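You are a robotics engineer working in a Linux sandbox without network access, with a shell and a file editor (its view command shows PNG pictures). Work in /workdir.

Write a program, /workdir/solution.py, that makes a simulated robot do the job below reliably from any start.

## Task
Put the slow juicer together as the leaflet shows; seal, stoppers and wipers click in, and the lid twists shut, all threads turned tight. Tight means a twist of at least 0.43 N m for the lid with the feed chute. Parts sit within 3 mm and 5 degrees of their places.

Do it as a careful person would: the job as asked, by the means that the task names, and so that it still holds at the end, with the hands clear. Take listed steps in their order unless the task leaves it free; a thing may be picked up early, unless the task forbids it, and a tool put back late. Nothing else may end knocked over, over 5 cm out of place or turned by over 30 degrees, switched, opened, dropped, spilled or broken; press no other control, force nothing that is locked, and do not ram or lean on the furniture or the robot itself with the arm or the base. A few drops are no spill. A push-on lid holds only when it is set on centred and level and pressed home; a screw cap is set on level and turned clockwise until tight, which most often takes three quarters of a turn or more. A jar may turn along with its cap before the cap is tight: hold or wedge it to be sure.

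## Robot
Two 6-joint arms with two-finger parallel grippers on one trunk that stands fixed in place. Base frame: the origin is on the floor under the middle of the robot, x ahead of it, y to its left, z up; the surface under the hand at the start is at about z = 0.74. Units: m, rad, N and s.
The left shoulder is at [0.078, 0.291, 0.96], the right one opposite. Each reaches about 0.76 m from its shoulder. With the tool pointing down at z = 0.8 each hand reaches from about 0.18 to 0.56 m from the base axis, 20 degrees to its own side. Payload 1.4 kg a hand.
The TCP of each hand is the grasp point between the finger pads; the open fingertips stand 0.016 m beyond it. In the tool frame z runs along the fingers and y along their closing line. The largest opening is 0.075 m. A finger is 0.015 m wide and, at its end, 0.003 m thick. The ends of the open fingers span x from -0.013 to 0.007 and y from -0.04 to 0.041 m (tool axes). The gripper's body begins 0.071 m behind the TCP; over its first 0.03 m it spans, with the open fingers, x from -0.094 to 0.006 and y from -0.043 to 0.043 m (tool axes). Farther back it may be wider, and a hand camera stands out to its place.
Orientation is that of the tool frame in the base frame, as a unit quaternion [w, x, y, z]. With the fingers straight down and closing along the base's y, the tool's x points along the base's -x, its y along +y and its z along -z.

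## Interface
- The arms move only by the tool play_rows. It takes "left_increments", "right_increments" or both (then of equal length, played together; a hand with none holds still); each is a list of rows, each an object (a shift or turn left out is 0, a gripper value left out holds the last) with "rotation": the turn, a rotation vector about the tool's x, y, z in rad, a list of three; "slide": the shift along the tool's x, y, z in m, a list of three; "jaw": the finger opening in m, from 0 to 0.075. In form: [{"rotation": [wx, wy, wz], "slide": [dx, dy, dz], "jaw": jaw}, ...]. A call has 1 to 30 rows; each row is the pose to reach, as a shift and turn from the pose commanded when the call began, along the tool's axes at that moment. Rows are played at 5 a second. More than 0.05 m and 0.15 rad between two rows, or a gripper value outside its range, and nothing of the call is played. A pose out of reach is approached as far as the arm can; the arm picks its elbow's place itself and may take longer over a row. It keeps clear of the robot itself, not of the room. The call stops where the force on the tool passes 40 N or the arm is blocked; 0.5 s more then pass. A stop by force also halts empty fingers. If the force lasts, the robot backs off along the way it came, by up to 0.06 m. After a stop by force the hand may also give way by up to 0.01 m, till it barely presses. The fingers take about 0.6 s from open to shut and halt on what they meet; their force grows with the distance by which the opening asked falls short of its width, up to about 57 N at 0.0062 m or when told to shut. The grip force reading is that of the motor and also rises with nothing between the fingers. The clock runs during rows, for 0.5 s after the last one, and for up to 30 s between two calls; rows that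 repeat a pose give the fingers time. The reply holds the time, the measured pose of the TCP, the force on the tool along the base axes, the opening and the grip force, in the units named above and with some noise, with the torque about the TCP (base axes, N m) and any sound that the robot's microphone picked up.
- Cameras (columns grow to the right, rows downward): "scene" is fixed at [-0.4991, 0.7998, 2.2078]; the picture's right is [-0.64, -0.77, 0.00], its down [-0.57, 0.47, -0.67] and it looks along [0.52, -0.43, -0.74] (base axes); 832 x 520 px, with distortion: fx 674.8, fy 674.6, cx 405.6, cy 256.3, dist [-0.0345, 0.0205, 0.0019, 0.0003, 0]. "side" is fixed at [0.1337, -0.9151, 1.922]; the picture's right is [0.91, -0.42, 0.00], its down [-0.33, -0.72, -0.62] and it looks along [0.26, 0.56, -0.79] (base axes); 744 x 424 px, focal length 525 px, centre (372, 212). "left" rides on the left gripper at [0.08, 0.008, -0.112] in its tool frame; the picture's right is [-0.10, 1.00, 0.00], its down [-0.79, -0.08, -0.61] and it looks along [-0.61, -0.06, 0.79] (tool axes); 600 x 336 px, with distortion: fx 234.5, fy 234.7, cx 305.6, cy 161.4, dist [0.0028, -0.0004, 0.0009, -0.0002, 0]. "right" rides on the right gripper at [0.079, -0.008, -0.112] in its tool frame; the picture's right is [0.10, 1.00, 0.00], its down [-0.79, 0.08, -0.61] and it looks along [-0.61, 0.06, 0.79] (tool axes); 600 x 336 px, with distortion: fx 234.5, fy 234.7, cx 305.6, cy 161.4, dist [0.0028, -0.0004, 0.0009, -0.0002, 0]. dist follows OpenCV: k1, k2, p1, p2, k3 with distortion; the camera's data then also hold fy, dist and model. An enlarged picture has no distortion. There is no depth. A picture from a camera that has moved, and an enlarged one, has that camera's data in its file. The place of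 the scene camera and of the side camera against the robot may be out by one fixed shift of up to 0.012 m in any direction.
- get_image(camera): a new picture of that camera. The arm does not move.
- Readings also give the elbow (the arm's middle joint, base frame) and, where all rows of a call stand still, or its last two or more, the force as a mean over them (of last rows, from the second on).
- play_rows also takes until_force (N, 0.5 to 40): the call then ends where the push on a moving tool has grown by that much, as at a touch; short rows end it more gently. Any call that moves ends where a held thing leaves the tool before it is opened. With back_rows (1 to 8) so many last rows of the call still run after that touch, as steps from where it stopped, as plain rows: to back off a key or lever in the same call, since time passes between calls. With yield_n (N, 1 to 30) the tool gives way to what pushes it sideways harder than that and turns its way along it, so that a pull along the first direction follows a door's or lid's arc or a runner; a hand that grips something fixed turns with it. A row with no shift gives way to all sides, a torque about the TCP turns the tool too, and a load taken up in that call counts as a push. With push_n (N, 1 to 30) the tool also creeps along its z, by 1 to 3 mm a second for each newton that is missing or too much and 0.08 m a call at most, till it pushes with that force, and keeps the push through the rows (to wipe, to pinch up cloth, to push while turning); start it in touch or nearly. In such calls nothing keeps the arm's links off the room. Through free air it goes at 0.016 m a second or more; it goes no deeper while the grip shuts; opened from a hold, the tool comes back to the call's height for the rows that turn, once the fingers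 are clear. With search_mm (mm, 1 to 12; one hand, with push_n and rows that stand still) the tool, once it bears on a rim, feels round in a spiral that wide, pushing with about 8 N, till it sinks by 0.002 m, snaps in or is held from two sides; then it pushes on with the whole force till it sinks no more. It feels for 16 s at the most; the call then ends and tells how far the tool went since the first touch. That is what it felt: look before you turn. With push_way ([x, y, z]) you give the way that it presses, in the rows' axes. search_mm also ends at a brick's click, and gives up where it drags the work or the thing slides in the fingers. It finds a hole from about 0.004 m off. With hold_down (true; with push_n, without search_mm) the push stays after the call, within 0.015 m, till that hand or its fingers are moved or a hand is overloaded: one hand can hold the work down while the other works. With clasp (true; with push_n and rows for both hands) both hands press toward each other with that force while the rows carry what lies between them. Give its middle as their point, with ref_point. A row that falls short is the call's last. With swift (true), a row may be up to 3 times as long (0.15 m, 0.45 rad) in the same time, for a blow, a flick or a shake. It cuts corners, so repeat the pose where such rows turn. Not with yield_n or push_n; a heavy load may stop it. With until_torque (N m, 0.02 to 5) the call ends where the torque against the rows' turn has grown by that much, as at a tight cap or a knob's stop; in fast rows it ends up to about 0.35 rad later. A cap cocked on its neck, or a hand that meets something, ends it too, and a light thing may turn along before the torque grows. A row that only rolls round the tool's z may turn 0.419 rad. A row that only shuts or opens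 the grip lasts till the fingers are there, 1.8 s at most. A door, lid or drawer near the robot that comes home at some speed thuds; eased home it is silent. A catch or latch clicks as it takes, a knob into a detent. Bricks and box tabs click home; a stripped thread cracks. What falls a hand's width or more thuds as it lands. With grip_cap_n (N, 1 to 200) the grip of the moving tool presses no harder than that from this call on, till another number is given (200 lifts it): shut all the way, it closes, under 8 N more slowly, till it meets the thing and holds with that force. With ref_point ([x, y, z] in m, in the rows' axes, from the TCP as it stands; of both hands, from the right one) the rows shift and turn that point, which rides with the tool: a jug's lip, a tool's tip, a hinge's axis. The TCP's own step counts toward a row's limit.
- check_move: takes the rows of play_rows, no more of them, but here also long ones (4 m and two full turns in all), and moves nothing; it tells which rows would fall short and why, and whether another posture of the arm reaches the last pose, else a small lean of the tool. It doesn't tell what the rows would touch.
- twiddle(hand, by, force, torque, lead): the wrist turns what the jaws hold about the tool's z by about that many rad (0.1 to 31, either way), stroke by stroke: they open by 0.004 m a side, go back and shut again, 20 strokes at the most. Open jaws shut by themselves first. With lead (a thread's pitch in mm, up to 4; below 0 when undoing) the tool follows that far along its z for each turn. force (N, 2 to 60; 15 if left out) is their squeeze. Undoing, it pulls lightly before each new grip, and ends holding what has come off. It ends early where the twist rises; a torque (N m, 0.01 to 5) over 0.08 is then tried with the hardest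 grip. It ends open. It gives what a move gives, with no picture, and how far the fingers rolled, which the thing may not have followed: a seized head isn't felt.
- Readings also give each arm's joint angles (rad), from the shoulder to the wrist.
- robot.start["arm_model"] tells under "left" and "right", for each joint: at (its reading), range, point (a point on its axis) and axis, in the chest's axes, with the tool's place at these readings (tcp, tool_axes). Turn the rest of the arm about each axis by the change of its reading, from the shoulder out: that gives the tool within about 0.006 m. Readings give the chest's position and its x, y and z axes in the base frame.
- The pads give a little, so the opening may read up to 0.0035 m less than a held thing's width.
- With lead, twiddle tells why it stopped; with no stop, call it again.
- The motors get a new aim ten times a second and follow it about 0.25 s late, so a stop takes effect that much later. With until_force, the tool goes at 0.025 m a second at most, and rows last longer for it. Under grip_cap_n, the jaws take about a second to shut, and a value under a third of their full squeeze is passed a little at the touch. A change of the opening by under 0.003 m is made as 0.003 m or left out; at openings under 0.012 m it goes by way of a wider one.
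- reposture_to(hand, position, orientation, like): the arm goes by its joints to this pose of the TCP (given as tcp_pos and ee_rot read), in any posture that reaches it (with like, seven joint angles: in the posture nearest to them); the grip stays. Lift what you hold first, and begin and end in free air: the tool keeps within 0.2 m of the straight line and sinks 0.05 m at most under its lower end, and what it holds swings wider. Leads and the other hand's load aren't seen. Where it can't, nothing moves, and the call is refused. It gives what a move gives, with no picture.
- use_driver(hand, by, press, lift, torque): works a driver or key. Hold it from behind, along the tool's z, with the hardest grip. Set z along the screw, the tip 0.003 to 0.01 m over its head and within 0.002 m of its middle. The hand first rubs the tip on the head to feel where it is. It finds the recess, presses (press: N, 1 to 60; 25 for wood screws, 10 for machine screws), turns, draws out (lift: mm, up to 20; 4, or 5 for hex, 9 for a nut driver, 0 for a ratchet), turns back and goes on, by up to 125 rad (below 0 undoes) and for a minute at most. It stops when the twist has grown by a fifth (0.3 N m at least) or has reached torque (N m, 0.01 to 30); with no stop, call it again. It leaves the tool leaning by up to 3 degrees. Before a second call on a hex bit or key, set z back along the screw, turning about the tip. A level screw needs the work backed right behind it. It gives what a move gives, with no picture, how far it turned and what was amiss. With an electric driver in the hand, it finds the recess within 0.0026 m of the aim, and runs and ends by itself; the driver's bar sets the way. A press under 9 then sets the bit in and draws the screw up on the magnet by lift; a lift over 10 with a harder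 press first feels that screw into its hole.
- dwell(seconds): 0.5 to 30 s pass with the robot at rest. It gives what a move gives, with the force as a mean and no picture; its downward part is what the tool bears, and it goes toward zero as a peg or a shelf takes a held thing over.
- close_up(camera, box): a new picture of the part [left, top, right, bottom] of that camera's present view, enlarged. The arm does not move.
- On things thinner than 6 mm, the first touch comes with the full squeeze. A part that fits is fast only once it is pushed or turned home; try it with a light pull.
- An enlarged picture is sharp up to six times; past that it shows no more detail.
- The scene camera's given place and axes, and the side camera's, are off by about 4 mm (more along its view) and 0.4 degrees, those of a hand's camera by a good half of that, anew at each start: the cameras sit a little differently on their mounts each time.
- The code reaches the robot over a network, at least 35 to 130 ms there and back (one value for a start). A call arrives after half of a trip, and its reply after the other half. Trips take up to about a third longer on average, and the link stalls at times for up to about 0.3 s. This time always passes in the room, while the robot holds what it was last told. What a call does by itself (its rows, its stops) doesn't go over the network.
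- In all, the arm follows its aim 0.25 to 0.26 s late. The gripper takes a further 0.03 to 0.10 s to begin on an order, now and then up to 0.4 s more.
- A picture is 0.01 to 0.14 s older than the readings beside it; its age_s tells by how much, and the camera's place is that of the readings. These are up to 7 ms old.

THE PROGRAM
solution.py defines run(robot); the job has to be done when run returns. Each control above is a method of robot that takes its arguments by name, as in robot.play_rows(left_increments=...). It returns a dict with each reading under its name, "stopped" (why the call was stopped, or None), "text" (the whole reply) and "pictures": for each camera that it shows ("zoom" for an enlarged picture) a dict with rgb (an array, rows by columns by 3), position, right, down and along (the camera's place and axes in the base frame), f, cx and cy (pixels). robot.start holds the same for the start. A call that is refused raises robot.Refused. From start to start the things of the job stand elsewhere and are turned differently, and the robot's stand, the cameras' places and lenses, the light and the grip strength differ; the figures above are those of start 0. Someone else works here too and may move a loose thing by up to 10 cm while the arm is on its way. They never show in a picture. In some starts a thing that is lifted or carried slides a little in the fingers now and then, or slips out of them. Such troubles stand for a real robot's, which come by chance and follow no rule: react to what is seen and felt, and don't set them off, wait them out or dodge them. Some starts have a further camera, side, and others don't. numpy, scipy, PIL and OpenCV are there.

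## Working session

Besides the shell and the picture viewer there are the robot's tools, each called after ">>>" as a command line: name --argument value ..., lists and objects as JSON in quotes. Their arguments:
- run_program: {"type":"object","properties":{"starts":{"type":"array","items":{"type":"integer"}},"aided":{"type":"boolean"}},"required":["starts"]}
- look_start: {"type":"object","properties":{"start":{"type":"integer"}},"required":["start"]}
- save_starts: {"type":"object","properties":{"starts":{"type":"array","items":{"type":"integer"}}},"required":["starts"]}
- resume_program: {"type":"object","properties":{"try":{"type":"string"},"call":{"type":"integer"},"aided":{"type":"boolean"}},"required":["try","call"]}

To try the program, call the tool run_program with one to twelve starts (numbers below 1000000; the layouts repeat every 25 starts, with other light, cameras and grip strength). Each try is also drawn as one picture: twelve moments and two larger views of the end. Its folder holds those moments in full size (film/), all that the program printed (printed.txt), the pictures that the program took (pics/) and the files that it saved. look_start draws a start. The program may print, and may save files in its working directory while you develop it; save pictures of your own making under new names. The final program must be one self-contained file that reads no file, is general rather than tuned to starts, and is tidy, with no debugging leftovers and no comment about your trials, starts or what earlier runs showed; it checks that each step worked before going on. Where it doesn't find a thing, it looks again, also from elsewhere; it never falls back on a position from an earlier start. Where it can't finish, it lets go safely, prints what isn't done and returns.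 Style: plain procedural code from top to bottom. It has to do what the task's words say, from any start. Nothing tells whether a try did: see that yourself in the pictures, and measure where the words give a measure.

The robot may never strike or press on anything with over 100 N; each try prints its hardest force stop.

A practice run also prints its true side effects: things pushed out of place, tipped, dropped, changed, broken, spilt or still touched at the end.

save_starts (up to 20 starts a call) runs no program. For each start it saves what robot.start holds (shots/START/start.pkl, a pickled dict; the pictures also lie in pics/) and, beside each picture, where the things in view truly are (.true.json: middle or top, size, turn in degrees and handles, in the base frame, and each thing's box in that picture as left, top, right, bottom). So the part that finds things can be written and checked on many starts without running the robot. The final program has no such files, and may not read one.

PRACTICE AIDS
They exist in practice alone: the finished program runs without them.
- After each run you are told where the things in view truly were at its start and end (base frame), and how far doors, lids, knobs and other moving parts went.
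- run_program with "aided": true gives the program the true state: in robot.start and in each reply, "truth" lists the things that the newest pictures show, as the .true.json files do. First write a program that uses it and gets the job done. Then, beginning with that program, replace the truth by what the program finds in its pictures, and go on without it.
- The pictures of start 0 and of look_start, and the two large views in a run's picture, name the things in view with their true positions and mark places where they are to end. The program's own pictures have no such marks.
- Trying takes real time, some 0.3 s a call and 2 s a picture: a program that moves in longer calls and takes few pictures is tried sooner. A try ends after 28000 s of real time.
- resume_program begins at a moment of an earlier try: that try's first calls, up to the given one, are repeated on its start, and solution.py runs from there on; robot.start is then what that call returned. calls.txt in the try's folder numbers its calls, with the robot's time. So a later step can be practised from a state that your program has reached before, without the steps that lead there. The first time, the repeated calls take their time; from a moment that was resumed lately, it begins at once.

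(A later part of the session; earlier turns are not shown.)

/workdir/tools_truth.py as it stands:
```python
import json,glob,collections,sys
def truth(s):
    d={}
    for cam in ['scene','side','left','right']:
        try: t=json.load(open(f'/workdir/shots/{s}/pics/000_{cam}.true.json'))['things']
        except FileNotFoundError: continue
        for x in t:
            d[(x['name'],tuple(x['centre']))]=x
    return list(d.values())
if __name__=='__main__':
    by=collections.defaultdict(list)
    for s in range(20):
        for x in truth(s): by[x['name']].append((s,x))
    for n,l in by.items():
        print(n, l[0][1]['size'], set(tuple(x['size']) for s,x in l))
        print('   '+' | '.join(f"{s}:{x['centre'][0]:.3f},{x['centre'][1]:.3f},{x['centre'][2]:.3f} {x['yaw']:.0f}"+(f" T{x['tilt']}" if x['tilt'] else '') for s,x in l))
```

```bash
cd /workdir && cat src/35_fit.py dev/harness.py dev/m7.py
```

```text
# ---------------------------------------------------------------- fitting models to pictures

OPEN_HAND = dict(FINGERS[1], solids=[], middle=np.zeros(3), creases=np.vstack(
    [FINGERS[side]['creases'] + np.eye(13)[1] * side * WIDEST / 2 for side in (1, -1)]))
MODELS = PARTS | dict.fromkeys(HANDS, OPEN_HAND)
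OPENING = dict.fromkeys(HANDS, WIDEST)
DICE = np.random.default_rng(0)


def robot_in_view(camera):
    """The robot's solids that may hide things from a camera: each with the camera's pose in it, and a margin."""
    solids = [(TRUNK, np.eye(4), 0.0)] if camera not in PARENT else []
    for hand in HANDS:
        own = PARENT.get(camera) == hand
        solids += [(part, m, (1 if own else 2.5) * MM) for part, m in hand_solids(where(hand), OPENING[hand])]
        if not own:
            solids += [(part, m, 5 * MM) for part, m in [(LENS, where(hand))] + arm_solids(hand, ANGLES[hand])]
    return [(part, inverse(m) @ where(camera), margin) for part, m, margin in solids]


def blank_shot(picture, camera):
    return {'camera': camera, 'f': picture['f'], 'centre': np.array([picture['cx'], picture['cy']]),
            'size': np.array(picture['rgb'].shape[1::-1]), 'robot': robot_in_view(camera)}


def make_shot(picture, camera):
    """An undistorted picture in brightness and two colour channels, with its level of grain."""
    mix = np.array([[0.45, 0.65, 0.35], [0.8, -0.8, 0.0], [0.35, 0.35, -0.7]], np.float32)
    image = cv2.GaussianBlur(cv2.transform(picture['rgb'].astype(np.float32), mix), (0, 0), 0.9)
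    grain = np.percentile(norm(image[2::3, ::3] - image[:-2:3, ::3]), 35) / 2
    return dict(blank_shot(picture, camera), rgb=picture['rgb'], image=image, grain=grain, fields={})


def project(shot, points):
    p = apply(inverse(where(shot['camera'])), points)
    return shot['centre'] + shot['f'] * p[..., :2] / np.maximum(p[..., 2:], 1e-3), p[..., 2]


def scale_at(shot, name):
    return shot['f'] / max(project(shot, middle(name))[1], 0.07)


def behind_robot(shot, points):
    local = apply(inverse(where(shot['camera'])), points)
    hidden = np.zeros(len(points), bool)
    for solid, camera, margin in shot['robot']:
        hidden[~hidden] = hides(solid, apply(camera, local[~hidden]), camera[:3, 3], margin)
    return hidden


def edge_points(shot, name, rough=False):
    """The part's edge points that the picture should show: in its frame, as pixels, and the pixels' normals.

    If rough, only some of them, whatever the picture's frame and other things cut off.
    """
    part, m, eye = MODELS[name], where(name), where(shot['camera'])[:3, 3]
    local_eye = apply(inverse(m), eye)
    points, along, outward = outline(part, local_eye)
    pixels, depth = project(shot, apply(m, points))
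    keep = (depth > 0.02) & (pixels > 4).all(1) & (pixels < shot['size'] - 5).all(1)
    if rough:
        keep = np.arange(len(points)) % (len(points) // 90 + 1) == 0
    if part['clear'] < 2:
        keep[keep] = ~hides(part, (points + 0.4 * MM * outward)[keep], local_eye)
    if name in PARTS and not rough:
        lifted = apply(m, points + 0.6 * MM * outward + 1.5 * MM * unit(local_eye - points))
        for other in PLACE:
            if other != name and other in PARTS and (name == 'base' or not PARTS[other]['clear']) and keep.any():
                back = inverse(where(other))
                keep[keep] = ~hides(PARTS[other].get('stands', PARTS[other]), apply(back, lifted[keep]), apply(back, eye))
        keep[keep] = ~behind_robot(shot, apply(m, points[keep]))
    points, pixels = points[keep], pixels[keep]
    tangent = unit(project(shot, apply(m, points + 0.1 * MM * along[keep]))[0] - pixels)
    return points, pixels, tangent[:, ::-1] * [1, -1]


def edges_across(shot, pixels, normals, reach):
    """The strongest edges within reach along each normal: their offsets and strengths (0 to 1)."""
    offsets = np.arange(-reach - 2, reach + 3, dtype=np.float32)
    line = pixels[:, None] + offsets[:, None] * normals[:, None]
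    colour = 0
    for aside in (-3, -1.5, 0, 1.5, 3):
        at = (line + aside * normals[:, None, ::-1] * [1, -1]).astype(np.float32)
        colour = colour + cv2.remap(shot['image'], at, None, cv2.INTER_LINEAR, borderMode=cv2.BORDER_REPLICATE)
    slope = norm(colour[:, 2:] - colour[:, :-2]).astype(np.float32) / 10
    before, here, after = slope[:, :-2], slope[:, 1:-1], slope[:, 2:]
    floor = 1.3 * shot['grain'] + 0.25
    strength = here ** 2 / (here ** 2 + floor ** 2 * 2) * np.sqrt(here / (here + 5 * floor))
    strength *= np.minimum(1, 1.6 * here / (cv2.dilate(slope, np.ones((1, 9), np.uint8))[:, 1:-1] + 1e-6))
    strength *= (here > before) & (here >= after)
    exact = offsets[2:-2] + np.clip(0.5 * (after - before) / (2 * here - before - after + 1e-6), -0.5, 0.5)
    best = np.argsort(-strength, 1)[:, :6]
    return np.take_along_axis(exact, best, 1), np.take_along_axis(strength, best, 1)


def scan(shot, name, reach):
    """Gather the picture's edges near the model's."""
    points, pixels, normals = edge_points(shot, name)
    if len(points) < 6:
        return None
    scale = scale_at(shot, name)
    offsets, strengths = edges_across(shot, pixels, normals, int(np.clip(reach * scale, 5, 45)))
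    return dict(shot=shot, name=name, points=points, pixels=pixels, normals=normals, scale=scale,
                offsets=offsets, strengths=strengths)


def match(s, width):
    """Soft choice among the edges near each model point: the miss in pixels, its weight, and the support."""
    world = apply(where(s['name']), s['points'])
    gap = s['offsets'] - ((project(s['shot'], world)[0] - s['pixels']) * s['normals']).sum(1)[:, None]
    likely = s['strengths'] * np.exp(-0.5 * gap ** 2 / max((width * s['scale']) ** 2, 0.64 + (0.2 * MM * s['scale']) ** 2))
    total = likely.sum(1)
    return world, (likely * gap).sum(1) / (total + 1e-9), total / (total + 0.2), likely.max(1)


def pixel_slopes(nodes, shot, name, world, normals):
    """How the errors of the nodes move the pixels of a thing's points along their normals."""
    camera = where(shot['camera'])
    p = apply(inverse(camera), world)
    pulls = np.c_[normals, -(normals * p[:, :2]).sum(1) / p[:, 2]] * shot['f'] / p[:, 2:]
    return slopes_of(nodes, name, shot['camera'], world, pulls @ camera[:3, :3].T)


def edge_field(shot, shrink):
    """The picture's edges, made smaller, as cosine and sine of twice their direction."""
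    if shrink not in shot['fields']:
        small = cv2.resize(shot['image'], None, fx=1 / shrink, fy=1 / shrink, interpolation=cv2.INTER_AREA)
        gx, gy = (cv2.Sobel(small, -1, *k, scale=1 / 8) for k in ((1, 0), (0, 1)))
        xx, yy, xy = (gx * gx).sum(2), (gy * gy).sum(2), (gx * gy).sum(2)
        power = xx + yy
        level = 0.7 * power + 0.3 * cv2.dilate(power, np.ones((5, 5), np.uint8)) + (1.2 + shot['grain']) ** 2
        shot['fields'][shrink] = cv2.GaussianBlur(np.dstack([xx - yy, 2 * xy]) / level[..., None], (0, 0), 0.8)
    return shot['fields'][shrink]


def agreement(shot, columns, rows, normals, shrink):
    """How well each row of pixels lies on edges across the normals, in the picture made smaller."""
    nx, ny = normals.T.astype(np.float32)
    found = cv2.remap(edge_field(shot, shrink), (columns + 0.5) / shrink - 0.5, (rows + 0.5) / shrink - 0.5, cv2.INTER_LINEAR)
    return found.reshape(len(rows), -1) @ np.stack([nx * nx - ny * ny, 2 * nx * ny], 1).ravel() / len(nx)


def search(shot, name, nodes, doubt):
    """Sample the ways in which the doubt can move a thing's outline, coarse to fine, for the one that suits best.

    Gives how the nodes' errors move the outline's points along their normals, and how far these have to move.
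    """
    points, pixels, normals = edge_points(shot, name)
    pick = np.linspace(0, len(points) - 1, min(len(points), 150)).astype(int)
    world, pixels, normals = apply(where(name), points[pick]), pixels[pick], normals[pick]
    slopes = np.stack([pixel_slopes(nodes, shot, name, world, 0 * normals + axis) for axis in np.eye(2)], 1)
    values, vectors = np.linalg.eigh(doubt)
    modes, sizes, _ = np.linalg.svd(slopes.reshape(-1, len(doubt)) @ vectors * np.sqrt(values.clip(0)), False)
    modes, sizes = (modes * sizes).T[:6].astype(np.float32), sizes[:6] / np.sqrt(len(pick))
    scale = scale_at(shot, name)
    finest = max(1.25, 0.4 * MM * scale)
    blur = max(finest, min(sizes[0] / 3, scale * MODELS[name]['radius'] / 8))
    samples = 1.4 * DICE.standard_normal((4000 if sizes[0] > 2 * finest else 800, 6), np.float32)
    while True:
        moves = (samples @ modes).reshape(len(samples), -1, 2)
        scores = agreement(shot, *(moves[..., k] + np.float32(pixels[:, k]) for k in (0, 1)), normals, round(blur))
        scores *= 1 - 0.008 * (samples ** 2).sum(1)
        if blur < 0.7 * finest:
            break
        steps = DICE.standard_normal((30, 40, 6)) * np.minimum(0.7, 0.7 * blur / (sizes + 1e-9))
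        samples = (samples[np.argsort(-scores)[:40]] + steps).reshape(-1, 6).astype(np.float32)
        blur /= 1.5
    trust = np.clip(scores.max() / 0.12 - 1, 0, 1) / np.sqrt(len(pick) / 10) / (0.8 * MM * scale)
    return trust * np.einsum('nij,ni->nj', slopes, normals), trust * (moves[np.argmax(scores)] * normals).sum(1)


def fit(views):
    """The poses that lay the models' edges on those of the pictures; views are (shot, name) pairs.

    Nothing is changed. Gives the fitted poses, and each view's normal equations and support (0 to 1).
    """
    nodes = nodes_of(*(node for shot, name in views for node in (name, shot['camera'])))
    before = {node: PLACE[node] for node in nodes}
    prior = doubt = DOUBT[np.ix_(slots(nodes), slots(nodes))]
    errors, normal, right = np.zeros(len(prior)), np.zeros((len(views), *prior.shape)), np.zeros((len(views), len(prior)))

    def solve():
        after = prior @ np.linalg.inv(np.eye(len(prior)) + normal.sum(0) @ prior)
        found = after @ right.sum(0)
        for node, error in zip(nodes, np.split(found, np.cumsum([SIZES[node] for node in nodes]))):
            PLACE[node] = nudged(node, before[node], error)
        return found, after

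    def width_of(shot, name):
        points, _, normals = edge_points(shot, name)
        if len(points) < 8:
            return 0.0
        slopes = pixel_slopes(nodes, shot, name, apply(where(name), points), normals)
        return np.sqrt((slopes @ doubt * slopes).sum(1).mean()) / scale_at(shot, name)

    for k, (shot, name) in enumerate(views):
        if width_of(shot, name) > 0.5 * MM:
            slopes, moves = search(shot, name, nodes, doubt)
            normal[k], right[k] = slopes.T @ slopes, slopes.T @ (moves + slopes @ errors)
            errors, doubt = solve()
    widths = [np.clip(width_of(shot, name), 0.7 * MM, 2 * MM) for shot, name in views]
    for wide, narrow in ((1.0, 0.5), (0.35, 0.0)):
        scans = [scan(shot, name, 3 * wide * width + MM) for (shot, name), width in zip(views, widths)]
        for share in np.linspace(wide, narrow, 3):
            normal, right = 0 * normal, 0 * right
            for k, (s, width) in enumerate(zip(scans, widths)):
                if s:
                    world, miss, weight, _ = match(s, share * width)
                    noise = (0.25 + ((0.2 * MM) ** 2 + (0.3 * share * width) ** 2) * s['scale'] ** 2) * max(1, len(miss) / 40)
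                    slopes = pixel_slopes(nodes, s['shot'], s['name'], world, s['normals'])
                    weighted = slopes.T * weight / noise
                    normal[k], right[k] = weighted @ slopes, weighted @ ((1.3 if share else 1) * miss + slopes @ errors)
            errors, doubt = solve()
    result = {'nodes': nodes, 'normal': normal, 'right': right, 'where': {name: where(name) for _, name in views},
              'support': np.array([match(s, 0)[3].mean() if s else 0.0 for s in scans]),
              'count': np.array([len(s['points']) if s else 0 for s in scans])}
    PLACE.update(before)
    return result


def take_over(result, share=0.65):
    """Accept a fit, as far as its views have a share of the usual support among them."""
    good = result['support'] >= share * np.median(result['support'])
    accept(result['nodes'], result['normal'][good].sum(0), result['right'][good].sum(0))

# ================= dev harness
import os,sys,time,json,pickle,re,glob,traceback,builtins
np.set_printoptions(precision=2, suppress=True, linewidth=220)
cv2.setNumThreads(1)
sys.path.insert(0,'/workdir')
_s=open('/workdir/dev/env.py').read(); exec(_s[_s.index('NAMES='):])
from tools_truth import truth as _truth
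_m=re.search(r'start(\d+)',os.getcwd()); START=int(_m.group(1)) if _m else 0
_log=open('log.txt','a',buffering=1); N={'call':0,'ov':0,'t':0}; _T0=time.time()
def print(*a): builtins.print(f"[{N['call']} {N['t']:.0f}]",*a,file=_log)
class Spy:
    def __init__(s,r): s.r=r; s.start=r.start; s.Refused=r.Refused
    def __getattr__(s,n):
        def f(**k):
            r=getattr(s.r,n)(**k); N['call']+=1; N['t']=r.get('t',N['t'])
            x=[(a,b) for a,b in r.items() if not a.startswith(('left_','right_','chest')) and a not in('t','text','truth','pictures','stopped') and 'joints allow' not in a]
            if n not in('close_up','check_move') and (r.get('stopped') or x): print('  !!',n,r.get('stopped'),str(x)[:300])
            if n=='check_move' and 'would' in r['text']: print('  check:',r['text'][:130])
            if 'truth' in r: N['truth']=r['truth']
            return r
        return f
_measure=measure
def measure(views,*a,**k):
    b={n:where(n) for _,n in views}; r=_measure(views,*a,**k); names=list(dict.fromkeys(n for _,n in views))
    shots=list({id(s):s for s,_ in views if s}.values())
    if DRAW and shots:
        os.makedirs('views',exist_ok=True)
        pickle.dump(dict(where={n:where(n) for n in PLACE},support=r,shots=[dict(camera=s['camera'],f=s['f'],centre=s['centre'],size=s['size'],jpg=cv2.imencode('.jpg',s['rgb'][...,::-1],[1,97,cv2.IMWRITE_JPEG_SAMPLING_FACTOR,cv2.IMWRITE_JPEG_SAMPLING_FACTOR_444])[1],names=[n for x,n in views if x is s]) for s in shots],
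            state={k:dict(globals()[k]) for k in('PLACE','PARENT','ANGLES','OPENING','OFFSETS')}),open(f"views/{N['ov']+1:03d}.pkl",'wb'))
        N['ov']+=1; os.makedirs('ov',exist_ok=True)
        ims=[draw(s,[n for x,n in views if x is s],size=400,label=f"{N['ov']} {s['camera']}") for s in shots[:4]]
        cv2.imwrite(f"ov/{N['ov']:03d}.jpg",np.hstack(ims))
    print(f"  ov{N['ov']}",','.join(s['camera'][:2] for s in shots),' '.join(f"{n}:{r[n]:.2f}"+(f"{((middle(n)-apply(b[n],pivot(n)))/MM).round(1)}" if len(names)<4 else '') for n in names if r[n] is not None))
    return r
DRAW=True
STATE=['PLACE','PARENT','OFFSETS','ANGLES','OPENING','AIM','WANT','TRIM','LOAD','ADRIFT','PLAIN','MOUNT']
def checkpoint(tag):
    call('dwell',seconds=0.5); os.makedirs('/workdir/ck',exist_ok=True); dump(tag,f"/workdir/ck/{START}_{N['t']:.1f}_{os.path.basename(os.getcwd())[:3]}.pkl"); print('CHECKPOINT',tag,'call',N['call'])
def dump(tag,f):
    d={k:globals()[k] for k in STATE if k!='PLAIN'}; d['PLAIN']={c:{a:b for a,b in p.items() if a!='robot'} for c,p in PLAIN.items()}
    d['DOUBT']={(a,b):DOUBT[np.ix_(SLOT[a],SLOT[b])] for a in SLOT for b in SLOT}; d['N']={k:v for k,v in N.items() if k!='truth'}; d['tag']=tag; d['reply']={k:v for k,v in LINE['reply'].items() if k not in('pictures','truth')}
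    pickle.dump(d,open(f,'wb'))
def restore(robot):
    r=robot.start; fs=glob.glob(f'/workdir/ck/{START}_*.pkl'); fs=sorted(fs,key=lambda f:abs(float(f.split('_')[-2])-r['t']))[:8]; ds=[pickle.load(open(f,'rb')) for f in fs]
    d=min(ds,key=lambda d:sum(norm(np.subtract(d['reply'][h+'_tcp_pos'],r[h+'_tcp_pos'])) for h in HANDS)+0.002*abs(d['reply']['t']-r['t']))
    for k in STATE:
        if k in d: globals()[k].clear(); globals()[k].update(d[k])
    for (a,b),v in d['DOUBT'].items():
        if a in SLOT and b in SLOT: DOUBT[np.ix_(SLOT[a],SLOT[b])]=v
    for h in HANDS: LOAD.setdefault(h,0.0)
    if 'left mat' not in PLACE: dev_mats()
    N.update(d['N']); LINE.update(robot=robot,reply=r); print('RESTORED',d['tag'],d['reply']['t'],r['t'],[np.subtract(d['reply'][h+'_tcp_pos'],r[h+'_tcp_pos'])/MM for h in HANDS]); return d['tag']
def dev_mats():
    tr=_truth(START%25); w=min([t for t in tr if t['name']=='silicone wiper'],key=lambda t:t['centre'][1]); b=[t for t in tr if 'brush' in t['name']][0]
    for n,t,a,o in(('left mat',w,90,(167,116)),('right mat',b,0,(171,-68))): assume(n,standing([*t['centre'][:2],TABLE],(t['yaw']+a)*DEG)@pose(None,[o[0]*MM,o[1]*MM,0]),(3,3,0.3),(0.1,0.1,1))
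def truth_init():
    tr=_truth(START%25); T=truth_poses(tr); tilt={NAMES.get(t['name']):t['tilt'] for t in tr}
    f=f'/workdir/dev/al{START%25}.pkl'
    for t in tr:
        n=NAMES.get(t['name'])
        if n in LIE_DOWN and t['tilt']>50 and globals().get('MOCK'): T[n]=(n,t)
    if os.path.exists(f) and not globals().get('MOCK'):
        for n,m in pickle.load(open(f,'rb'))['place'].items():
            if n in PARTS and (n=='lid' or tilt.get(n)): T[n]=m
    dev_mats()
    if 'lid' not in T: T['lid']=resting('lid',np.eye(3),apply(where('right mat'),[0.2,0.11,0]))
    for n,m in T.items():
        if type(m) is tuple: T[n]=resting(n,turn(np.random.default_rng(globals().get('SEED',START)).uniform(0,6.28)*Z)@turn(m[1]['tilt']*DEG*Y),np.array(m[1]['centre']))
    for n,m in T.items(): assume(n,m,(4,4,3 if tilt.get(n) else 1),(6,6,3) if tilt.get(n) or n=='lid' else (0.7,0.7,3))
def tool_pose(hand,x,y,z,az,tilt): return pose(turn(SIDE[hand]*az*DEG*Z)@turn(-tilt*DEG*Y)@np.diag([-1.,1,-1]),[x,SIDE[hand]*y,z])
def dev_survey():
    for h in HANDS: see_fingers(h)
    names=[n for n in PARTS if n in PLACE]
    look(['base'],fixed_cameras())
    for k,p in enumerate([(0.27,0.36,0.98,0,-8),(0.47,0.40,0.97,10,14),(0.30,0.17,1.02,-35,10),(0.27,0.45,1.04,5,25)]):
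        follow({h:in_steps(h,[WANT[h],joints(h,tool_pose(h,*p))]) for h in HANDS})
        for h in HANDS:
            shots=[enlarge(h+' camera',b) for b in([10,0,310,168],[290,0,590,168])]
            measure([(s,n) for n in names for s in shots])
    print('offsets',[OFFSETS[h]/np.r_[[DEG]*6,[MM]*3,DEG,DEG] for h in HANDS])
def guard(f):
    def run(robot):
        try: f(Spy(robot))
        except Exception: traceback.print_exc(file=_log); dump('fail','fail.pkl'); builtins.print('FAILED',traceback.format_exc().strip().split(chr(10))[-1][:150])
        print('END real',round(time.time()-_T0),'cpu',round(time.process_time()))
    return run
def calib_views(names,count,dist=(0.2,0.26,0.32)):
    rng=np.random.default_rng(1)
    for h in HANDS:
        travel(other(h),tool_pose(other(h),0.3,0.45,1.0,20,10)); seen=[]
        for k in range(count):
            n=names[k%len(names)]; tools,ways=view_poses(h,middle(n)+0.02*Z*(n=='base'),dist); q=angles_for(h,tools)
            c=np.minimum(effort(h,tools[:,None]),np.inf)*0.1+0.03*norm(q-ANGLES[h])+rng.random(len(q))*0.1+((tools@PLACE[h+' camera'])[:,0,3]<0.13)*9
            if seen: c-=np.min([norm(ways-w) for w in seen],0)
            for i in np.argsort(c)[:200]:
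                if clearance([tools[i]],WIDEST,obstacles()).min()>0.019 and travel(h,tools[i],False): break
            seen.append(ways[i]); call('dwell',seconds=0.5); loosen(h,0.5,0.15)
            look(names,eyes(h))
        go_home(h)
def dev_lying(name,hand):
    p=middle(name); p[2]=0.755; aim_camera(hand,p[None]+np.zeros((2,1)),distances=(0.2,),skip=[name]); shots=[shoot(c,p[None],0.03) for c in eyes(hand)+fixed_cameras()]
    t=rest_tilts(name)[1]; s=best_guess(name,[(resting(name,turn(a*DEG*Z)@turn(t*Y),p),4,12) for a in range(0,360,30)],shots[:1])
    print('lying',s,where(name)[:3,2]); measure([(x,name) for x in shots])
def dev_reseat():
    if not N.get('v2') and 'drum' in PARENT:
        N['v2']=1; PLACE['base']=shifted(PLACE['base'],0.0015*Z); loosen('base',1,0.2)
        for n in SEATS:
            if n in PARENT: m=on_seat(n); assume(n,seat_of(n)@standing(0.0015*Z*('stopper' in n),heading(m[:3,0])),0.5,0.4)

def save_shots(shots,f):
    def solid(p): return [k for k,v in dict(TRUNK=TRUNK,PALM=PALM,LENS=LENS,LINK=LINK,KNUCKLE=KNUCKLE,F1=FINGERS[1],F2=FINGERS[-1]).items() if v is p][0]
    pickle.dump([dict(camera=s['camera'],f=s['f'],centre=s['centre'],tag=None if 'view' in s['camera'] else 'parked',robot=[(solid(p),m,g) for p,m,g in s['robot']],jpg=cv2.imencode('.jpg',s['rgb'][...,::-1],[1,98,cv2.IMWRITE_JPEG_SAMPLING_FACTOR,cv2.IMWRITE_JPEG_SAMPLING_FACTOR_444])[1]) for s in shots if s],open(f,'wb'))
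_find_base=find_base
def find_base(shots):
    if not MERIT and not globals().get('MOCK'): save_shots(shots,f'/workdir/tours/{START}_shots.pkl'); dump('tour',f'/workdir/tours/{START}_state.pkl')
    _find_base(shots)
STATE+=['MERIT']
_survey=survey
def survey():
    _survey()
    if not N.get('surveyed'): N['surveyed']=1; checkpoint('survey')
_Setback_init=Setback.__init__
def _init(s,*a): _Setback_init(s,*a); N['sb']=N.get('sb',0)+1; dump('fail',f"fail{N['sb']}.pkl"); builtins.print(f"[{N['call']}] setback:",*a)
Setback.__init__=_init
@guard
def run(robot):
    tag='survey'
    if robot.start['t']>0: tag=restore(robot)
    else:
        begin(robot)
        for h in HANDS: see_fingers(h)
    for names in STEPS[[s[0] for s in STEPS].index(tag)+1 if tag!='survey' else 0:]:
        if not carry_out(names): give_up([names]); builtins.print('GAVE UP',names); return
        checkpoint(names[0])
        if names[0]==UNTIL: break
    builtins.print('DONE',N['t'])
UNTIL='pusher'
```

```bash
cd /workdir && cat src/40_plan.py
```

```text
# ---------------------------------------------------------------- room to move, and ways to hold a part

# name -> what it goes on, its place there, and at what heights above that (mm) its way in begins,
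# becomes narrow, and the part can be let go
SEATS = {
    'brush': ('base', (76, -52, 10), 30, 30, 0),
    'cup': ('base', (128, 0, 10), 4, 3.5, 0.5),
    'beaker': ('base', (-128, 0, 10), 4, 3.5, 0.5),
    'sieve': ('beaker', (0, 0, 75), 20, 6, 4),
    'drum': ('base', (0, 0, 140), 34, 13.7, 0),
    'seal': ('drum', (0, 0, 0.2), 76, 15, 4),
    'juice stopper': ('drum', (-96, 0, 34), 36, 12, 4),
    'pulp stopper': ('drum', (96, 0, 34), 36, 12, 4),
    'frame': ('drum', (0, 0, 15), 61, 61, 14),
    'wiper 1': ('frame', (53.2, 0, 5), 56, 37.4, 16),
    'wiper 2': ('frame', (-53.2, 0, 5), 56, 37.4, 16),
    'strainer': ('drum', (0, 0, 15), 61, 8, 3),
    'auger': ('drum', (0, 0, 25), 51, 9, 0),
    'lid': ('drum', (0, 0, 64), 12, 12, 6),
    'funnel': ('lid', (0, 0, 63), 12, 12, 0),
    'pusher': ('funnel', (0, 0, -46.8), 83, 61.8, 0),
}
HEADINGS = np.arange(0, 360, 10)
ACROSS = [angle for angle in HEADINGS if abs(wrap(angle, 180)) <= 30]
# name -> faces to pinch: radius and height of their top edge, thickness, slope, depth of the grip, headings
PINCHES = {
    'brush': [(0, top, 11.8, 0, 16, np.roll(HEADINGS, -9)) for top in (60, 106)],
    'cup': [(36.6, 105, 2.5, 0, 20, HEADINGS)],
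    'beaker': [(36.6, 95, 2.5, 0, 20, HEADINGS)],
    'sieve': [(36, 28.8, 10, 0, 10, HEADINGS)],
    'drum': [(62, 76, 4, 0, 22, HEADINGS)],
    'seal': [(0, 25, 42, 0, 8.5, HEADINGS)],
    'juice stopper': [(0, 25.7, 25, 0, 12, HEADINGS), (7.5, 12.85, 25.7, 90, 7, HEADINGS)],
    'pulp stopper': [(0, 25.7, 29.6, 0, 12, HEADINGS), (9.7, 12.85, 25.7, 90, 8, HEADINGS)],
    'frame': [(49.4, 45, 2.5, 0, 9, [a for a in HEADINGS if 40 <= a % 180 <= 140])],
    'wiper 1': [(0, 54, 4.4, 0, 14, (0, 180)), (0, 54, 11.6, 0, 14, (90, 270))],
    'strainer': [(45.4, 58, 4, 0, 9, HEADINGS)],
    'auger': [(0, 50, 15.6, 0, 14, HEADINGS)],
    'lid': [(0, 75, 44.8, 0, 35, HEADINGS)],
    'funnel': [(44.7, 36, 2.7, 41, 17, HEADINGS)],
    'pusher': [(0, 98, 27.8, 0, 14, HEADINGS)],
    'base': [(59.8, 150, 4.4, 3, 8.5, HEADINGS)],
}
PINCHES['wiper 2'] = PINCHES['wiper 1']
# after how many degrees a part looks as in the leaflet again (all others are round), and after how many it fits again
LOOKS = {'brush': 360, 'drum': 360, 'frame': 180, 'wiper 1': 180, 'wiper 2': 180}
FITS = LOOKS | {'brush': 10}
LIE_DOWN = ('seal', 'juice stopper', 'pulp stopper', 'pusher')
FAR = 0.02
SPARE = 5 * MM
TRIED = []   # the grips of the present step: part, hand and tool pose
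HAND_BALLS = np.array([(-44, 0, -170, 50), (-44, 0, -125, 50), (-44, 0, -85, 50), (40, 0, -125, 25), (85, 0, -120, 32)]) * MM


def thin_out(points, spacing):
    return points[np.unique((points / spacing).round(), axis=0, return_index=True)[1]]


def hand_cloud():
    """Points on the hand: place, the share of the opening that moves them, and the room that they want."""
    rows = []
    for side, part in FINGERS.items():
        points = np.vstack([skin(s, 2.5 * MM) for s in part['solids']])
        for chosen, spacing, room in ((points[:, 2] > -0.015, 4, 0), (points[:, 2] <= -0.015, 10, 2)):
            rows += [(*p, side / 2, room * MM) for p in thin_out(points[chosen], spacing * MM)]
    rows += [(*p, 0, 7 * MM) for part in (PALM, LENS) for p in thin_out(part['skin'], 0.022)]
    return np.array(rows)


CLOUD = hand_cloud()


def hand_points(opening):
    return CLOUD[:, :3] + np.outer(CLOUD[:, 3] * opening, Y)


def make_grips(name, pinches):
    """The ways to hold a part, by kind and heading: tool poses in its frame, and each kind's thickness and tilt."""
    around = np.array([standing(None, angle * DEG) for angle in HEADINGS])
    found = []
    for radius, top, width, slope, depth, headings in pinches:
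        pad = np.array([(x, 0, z) for z in np.arange(13.8, -40 if radius else 1, -1.5)
                        for x in np.arange(6.2, -18.7 + 0.93 * z if radius else -6, -1.5)]) * MM
        for tilt, flip in itertools.product(np.arange(-80, 81, 5) * DEG, (0, np.pi) if radius else (0,)):
            leaning = turn(-tilt * Y) @ np.diag([-1.0, 1, -1])
            face = pad @ leaning.T
            low = face[:, 2].min() + depth * MM
            tools = (around @ pose(turn(slope * DEG * Y), [radius * MM, 0, top * MM]) @ standing(None, np.pi / 2 + flip)
                     @ pose(leaning, [-face[face[:, 2] < low, 0].mean(), 0, -low]))
            points = apply(tools[HEADINGS == headings[0]][0], hand_points((width + 5) * MM))
            if (distance(PARTS[name], points) > CLOUD[:, 4] - 0.5 * MM).all():
                found.append((tools, np.isin(HEADINGS, headings), width * MM, tilt))
    return dict(zip(('tool', 'valid', 'width', 'tilt'), map(np.array, zip(*found))))


GRIPS = {name: make_grips(name, pinches) for name, pinches in PINCHES.items()}
TOUCHES = {name: make_grips(name, [(0, top, opening, 0, 0.1, headings)]) for name, top, opening, headings in (
    ('seal', 25, 24, HEADINGS), ('juice stopper', 25.7, 0, HEADINGS), ('pulp stopper', 25.7, 0, HEADINGS),
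    ('wiper 1', 54, 0, ACROSS), ('wiper 2', 54, 0, ACROSS))}


def gaps_to(part, m, points, room):
    """The gaps between points that want some room and a part at pose m, up to FAR."""
    p = apply(inverse(m), points)
    near = np.flatnonzero((np.abs(p - part['box'][0]) < part['box'][1] + FAR).all(1))
    gaps = np.full(len(points), FAR)
    gaps[near] = np.minimum(FAR, distance(part, p[near]) - room[near])
    return gaps


def held_by(hand):
    return next((name for name in PARTS if PARENT.get(name) == hand), None)


def other(hand):
    return HANDS[hand == 'left']


def obstacles(skip=()):
    """The parts that no hand holds, each with its pose; those to skip are left out with all that sits on them."""
    return [(PARTS[name], where(name)) for name in PLACE if name in PARTS and {*skip, *ARMS}.isdisjoint(chain(name))]


def whole_arm(hand, q):
    tool = tool_at(hand, q)
    return hand_solids(tool, OPENING[hand]) + [(LENS, tool)] + arm_solids(hand, q)


def arm_balls(hand, q):
    """Balls that wrap an arm from its elbow to its wrist: their middles and radii."""
    frames = links(hand, np.asarray(q))
    forearm = np.linspace(frames[2][..., :3, 3], frames[3][..., :3, 3], 6, axis=-2)
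    return np.concatenate([forearm, carried(frames[3], [(-0.06, 0, 0.07), WRIST])], -2), np.r_[[0.055] * 6, 0.05, 0.045]


def balls(hand, q, laden=True):
    """The same, together with those round the hand and its load."""
    load, (centres, radii) = laden and held_by(hand), arm_balls(hand, q)
    on_tool = [*HAND_BALLS, (0, 0, 0, 0.015 + OPENING[hand] / 2), (-0.02, 0, -0.04, 0.035 + 0.4 * OPENING[hand])]
    on_tool = np.array(on_tool + ([(*apply(PLACE[load], pivot(load)), PARTS[load]['radius'])] if load else []))
    return np.concatenate([centres, carried(links(hand, np.asarray(q))[-1], on_tool[:, :3])], -2), np.r_[radii, on_tool[:, 3]]


def apart(left, right):
    """The gap between the two arms at their readings; stacks of them are broadcast."""
    (a, own), (b, others) = balls('left', left), balls('right', right)
    return (norm(a[..., None, :] - b[..., None, :, :]) - own[:, None] - others).min((-2, -1))


def gap_to_other(hand, way, others):
    """The gap between the two arms at each of one arm's readings, with the other at any of its own."""
    return apart(*[np.array(way)[:, None], np.array(others)][::SIDE[hand]]).min(1)


def gaps_of(poses, points, room, things):
    """The least gap, at each of the poses, between points that ride on it and the things."""
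    points = carried(poses, points).reshape(-1, 3)
    room = np.tile(room, len(poses))
    centre, half = (points.max(0) + points.min(0)) / 2, np.ptp(points, axis=0) / 2
    gaps = np.minimum(FAR, points[:, 2] - room - TABLE)
    for part, m in things:
        if (np.abs(apply(m, part['middle']) - centre) < half + part['radius'] + FAR).all():
            gaps = np.minimum(gaps, gaps_to(part, m, points, room + 5 * MM * (part is TRUNK)))
    return gaps.reshape(len(poses), -1).min(1)


def clearance(tools, opening, things, load=None):
    """The least gap, at each pose, between the hand with its load and the things, the mats and the trunk."""
    points, room = hand_points(opening), CLOUD[:, 4]
    if load:
        more = apply(PLACE[load], thin_out(PARTS[load]['skin'], 0.01))
        points, room = np.vstack([points, more]), np.r_[room, np.zeros(len(more))]
    return gaps_of(np.array(tools), points, room, things + [(TRUNK, np.eye(4))])


def trunk_room(hand, q):
    """By how much the gap between an arm and the trunk is wider than the robot wants it."""
    centres, radii = balls(hand, q, laden=False)
    return (distance(TRUNK, centres.reshape(-1, 3)).reshape(centres.shape[:-1]) - radii).min(-1) - 0.01


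def arm_room(hand, way, things):
    """The least gap, at each reading, between the arm from its elbow to its wrist and the things or the trunk."""
    centres, radii = arm_balls(hand, way)
    gaps = [(distance(part, apply(inverse(m), centres.reshape(-1, 3))).reshape(len(way), -1) - radii).min(1)
            for part, m in things if apply(m, part['middle'])[2] + part['radius'] > centres[..., 2].min() - 0.08]
    return np.min(gaps + [trunk_room(hand, way)], 0)


def way_out(tools):
    """The direction in which open fingers leave a part: as nearly upward as their faces allow."""
    across = tools[..., :3, 1]
    return unit(Z - across * across[..., 2:])


def along(tools, direction, lengths):
    out = np.repeat(tools[..., None, :, :], len(lengths), -3)
    out[..., :3, 3] += np.asarray(direction)[..., None, :] * np.array(lengths)[:, None]
    return out


def effort(hand, ways, least=0.09):
    """How awkward each row of tool poses is for the arm; infinite where one is out of reach."""
    q = angles_for(hand, ways)
    margin = slack(q).min(-1)
    strain = 0.05 / np.maximum(margin, least)
    return np.where(margin > least, strain + 3 * strain ** 2 + 0.25 * (q[..., 4] ** 2).max(-1), np.inf)


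def grip_costs(name, m, rise):
    """The cost, for each hand, of each grip on a part at pose m that is to be lifted by rise."""
    grips = GRIPS[name]
    tools = m @ grips['tool']
    usable = grips['valid'] & (np.abs(tools[..., 2, 1]) < (0.75 if name == 'funnel' else 0.45))
    tools = tools[usable]
    ways = np.concatenate([along(tools, way_out(tools), [0, 0.05]), along(tools, Z, [rise])], -3)
    costs = np.full((2, *usable.shape), np.inf)
    costs[:, usable] = [effort(hand, ways) + 0.3 * np.arccos(-tools[:, 2, 2].clip(-1, 1)) ** 2
                        + 3 * max(-SIDE[hand] * m[1, 3] - 0.1, 0) for hand in HANDS]
    return costs


def tried_before(name, hand, tools):
    """How much each tool pose resembles the grips on a part that the present step has tried already."""
    likenesses = [1 - norm(norm((tools - tool)[..., :3, :] * [1, 1, 1, 30])) for *who, tool in TRIED if who == [name, hand]]
    return np.clip(likenesses + [0 * tools[..., 0, 0]], 0, 1).sum(0)


def crowding(hand, tool, opening, things, least=0.7 * MM):
    """What the lack of room for the open hand costs."""
    gap = min(clearance(along(tool, way_out(tool), [0, 0.012, 0.03, 0.05]), opening, things).min(),
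              arm_room(hand, [angles_for(hand, tool)], things)[0] - 3 * MM)
    return 2 * MM / max(gap, 0.5 * MM) - 2 * MM / FAR if gap > least else np.inf


def seat_of(name):
    parent, at, *_ = SEATS[name]
    return where(parent) @ pose(None, np.array(at) * MM)


def way_in(name):
    return np.array(SEATS[name][2:]) * MM


def rest_tilts(name):
    """The tilts at which a part can rest on a level top."""
    points = PARTS[name]['skin']
    side = np.c_[norm(points[:, :2]), points[:, 2] - points[:, 2].mean()]
    profile = np.vstack([side, side * [-1, 1]])
    hull = ConvexHull(profile)
    tilts = [np.arctan2(nr, -nz) for (nr, nz, _), ends in zip(hull.equations, hull.simplices)
             if nr > -1e-6 and np.prod(profile[ends] @ [nz, -nr]) < -MM ** 2]
    return sorted(np.abs(tilts))


def rests(name):
    """The ways in which a part can rest on the table, the usual one first: for each, its turns about the upright."""
    if name in MATS:
        return [[turn(angle * DEG * Z) for angle in range(-16, 17, 4)]]
    if name == 'base':
        return [[turn(angle * DEG * Z) for angle in range(0, 360, 6)]]
    if name == 'brush':
        tilts = [turn(90 * DEG * Y) @ turn(roll * DEG * Z) for roll in (180, 90, -90, 0)]
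    else:
        tilts = [turn(tilt * Y) for tilt in ((0, np.pi / 2) if 'wiper' in name else rest_tilts(name))]
    period = 360 if name == 'auger' else LOOKS.get(name, 1)
    return [[turn(angle * DEG * Z) @ tilt for angle in range(0, period if abs(tilt[2, 2]) > 0.99 else 360, 15)]
            for tilt in tilts]


def floor_under(points, margin=0.0):
    """The height of the table or mat under each point, with the mats made wider by a margin."""
    on_mat = [(np.abs(apply(inverse(where(name)), points)[..., :2]) < PARTS[name]['box'][1][:2] + margin).all(-1)
              for name in MATS if name in PLACE]
    return np.where(np.any([points[..., 0] < -np.inf] + on_mat, 0), MAT, TABLE)


def resting(name, rotation, point):
    """The pose in which a part, so turned, rests with its middle over a point; the brush may lie on its rests."""
    m = pose(rotation, point - rotation @ pivot(name))
    points = apply(m, PARTS[name]['skin'])
    floor = floor_under(points) if name in SEATS else TABLE
    if name == 'brush' and 'right mat' in PLACE:
        stands = apply(where('right mat'), np.c_[STANDS['right mat'], [0, 0]] * MM)
        floor += 7 * MM * (norm((points[:, None] - stands)[..., :2]).min(0) < 0.01).all()
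    return shifted(m, (floor - points[:, 2]).max() * Z)


def free_places(name, count):
    """Poses in which a part can be put down on or between the mats, clear of their edges and of all else."""
    points, things = thin_out(PARTS[name]['skin'], 0.012), obstacles([name, *MATS])
    tilts = [turns[0] for turns in rests(name)[:None if name in LIE_DOWN else 1] if turns[0][2, 2] > -0.2]
    found = []
    for _ in range(20 * count):
        spot = [apply(where(mat), DICE.uniform(-1, 1, 3) * [0.17, 0.14, 0]) for mat in MATS]
        rotation = turn(DICE.uniform(0, 2 * np.pi) * Z) @ DICE.choice(tilts)
        m = resting(name, rotation, spot[0] + (spot[1] - spot[0]) * DICE.choice([0, 1, DICE.random()]))
        foot = apply(m, points[(points @ rotation[2]) < (points @ rotation[2]).min() + 0.009])
        if np.ptp([floor_under(foot, margin) for margin in (-0.015, 0.015)]) == 0 and all(
                gaps_to(part, at, apply(m, points), 0 * points[:, 0]).min() >= FAR for part, at in things):
            found.append(m)
        if len(found) == count:
            break
    return found


def cheapest_move(name, symmetry, places=()):
    """The first move of the cheapest chain that brings a part to its seat, by way of any of the places.

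    Gives the chain's cost, the hand, the kind and heading of its grip, the part's next pose, and
    whether that is its seat.
    """
    grips, things = GRIPS[name], obstacles([name])
    top, _, low = way_in(name)
    poses = [where(name), shifted(seat_of(name), low * Z), *places]
    costs = np.array([grip_costs(name, m, top + 0.012 - low if k == 1 else 0.045) for k, m in enumerate(poses)])
    costs[0] += [tried_before(name, hand, poses[0] @ grips['tool']) for hand in HANDS]
    costs = costs.reshape(*costs.shape[:3], -1, symmetry.get(name, 10) // 10)
    alike, checked = costs.min(3), set()
    while True:
        to_go, levels = np.where(np.arange(len(poses)) == 1, 0, np.inf), []
        for _ in range(3 if places else 1):
            setting = alike + to_go[:, None, None, None]
            moves = alike + setting.min(0) + 0.15 * grips['tilt'][:, None] ** 2 + 1
            levels.append((setting, moves))
            to_go = np.where(np.arange(len(poses)) == 1, 0, moves.min((1, 2, 3)))
        if np.isinf(to_go[0]):
            return np.inf, None
        at, holds = 0, []
        for setting, moves in levels[::-1]:
            if at != 1:
                hand, kind, k = np.unravel_index(np.argmin(moves[at]), moves.shape[1:])
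                at, here = np.argmin(setting[:, hand, kind, k]), at
                holds += [(place, hand, kind, np.argmin(costs[place, hand, kind, :, k]), k) for place in (here, at)]
        tools = [grips['tool'][kind].reshape(*costs.shape[3:], 4, 4)[j, k] for _, _, kind, j, k in holds]
        if checked.issuperset(holds):
            (_, hand, kind, _, _), place = holds[0], holds[1][0]
            return to_go[0], dict(hand=HANDS[hand], grip=tools[0], width=grips['width'][kind], seat=place == 1,
                                  goal=poses[place] @ tools[1] @ inverse(tools[0]))
        for hold, tool in zip(holds, tools):
            place, hand, kind, *_ = hold
            if hold not in checked:
                opening = grips['width'][kind] + 2 * (2 * MM if place == 1 else SPARE)
                costs[hold] += crowding(HANDS[hand], poses[place] @ tool, opening, things)
                alike[place] = costs[place].min(2)
                checked.add(hold)


def next_move(name):
    cost, move = cheapest_move(name, LOOKS)
    print('direct', name, cost)
    if cost > 3.5:
        cost, move = cheapest_move(name, FITS, free_places(name, 200) if name != 'brush' else ())
        print('via', name, cost, move and move['seat'])
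    return move
```

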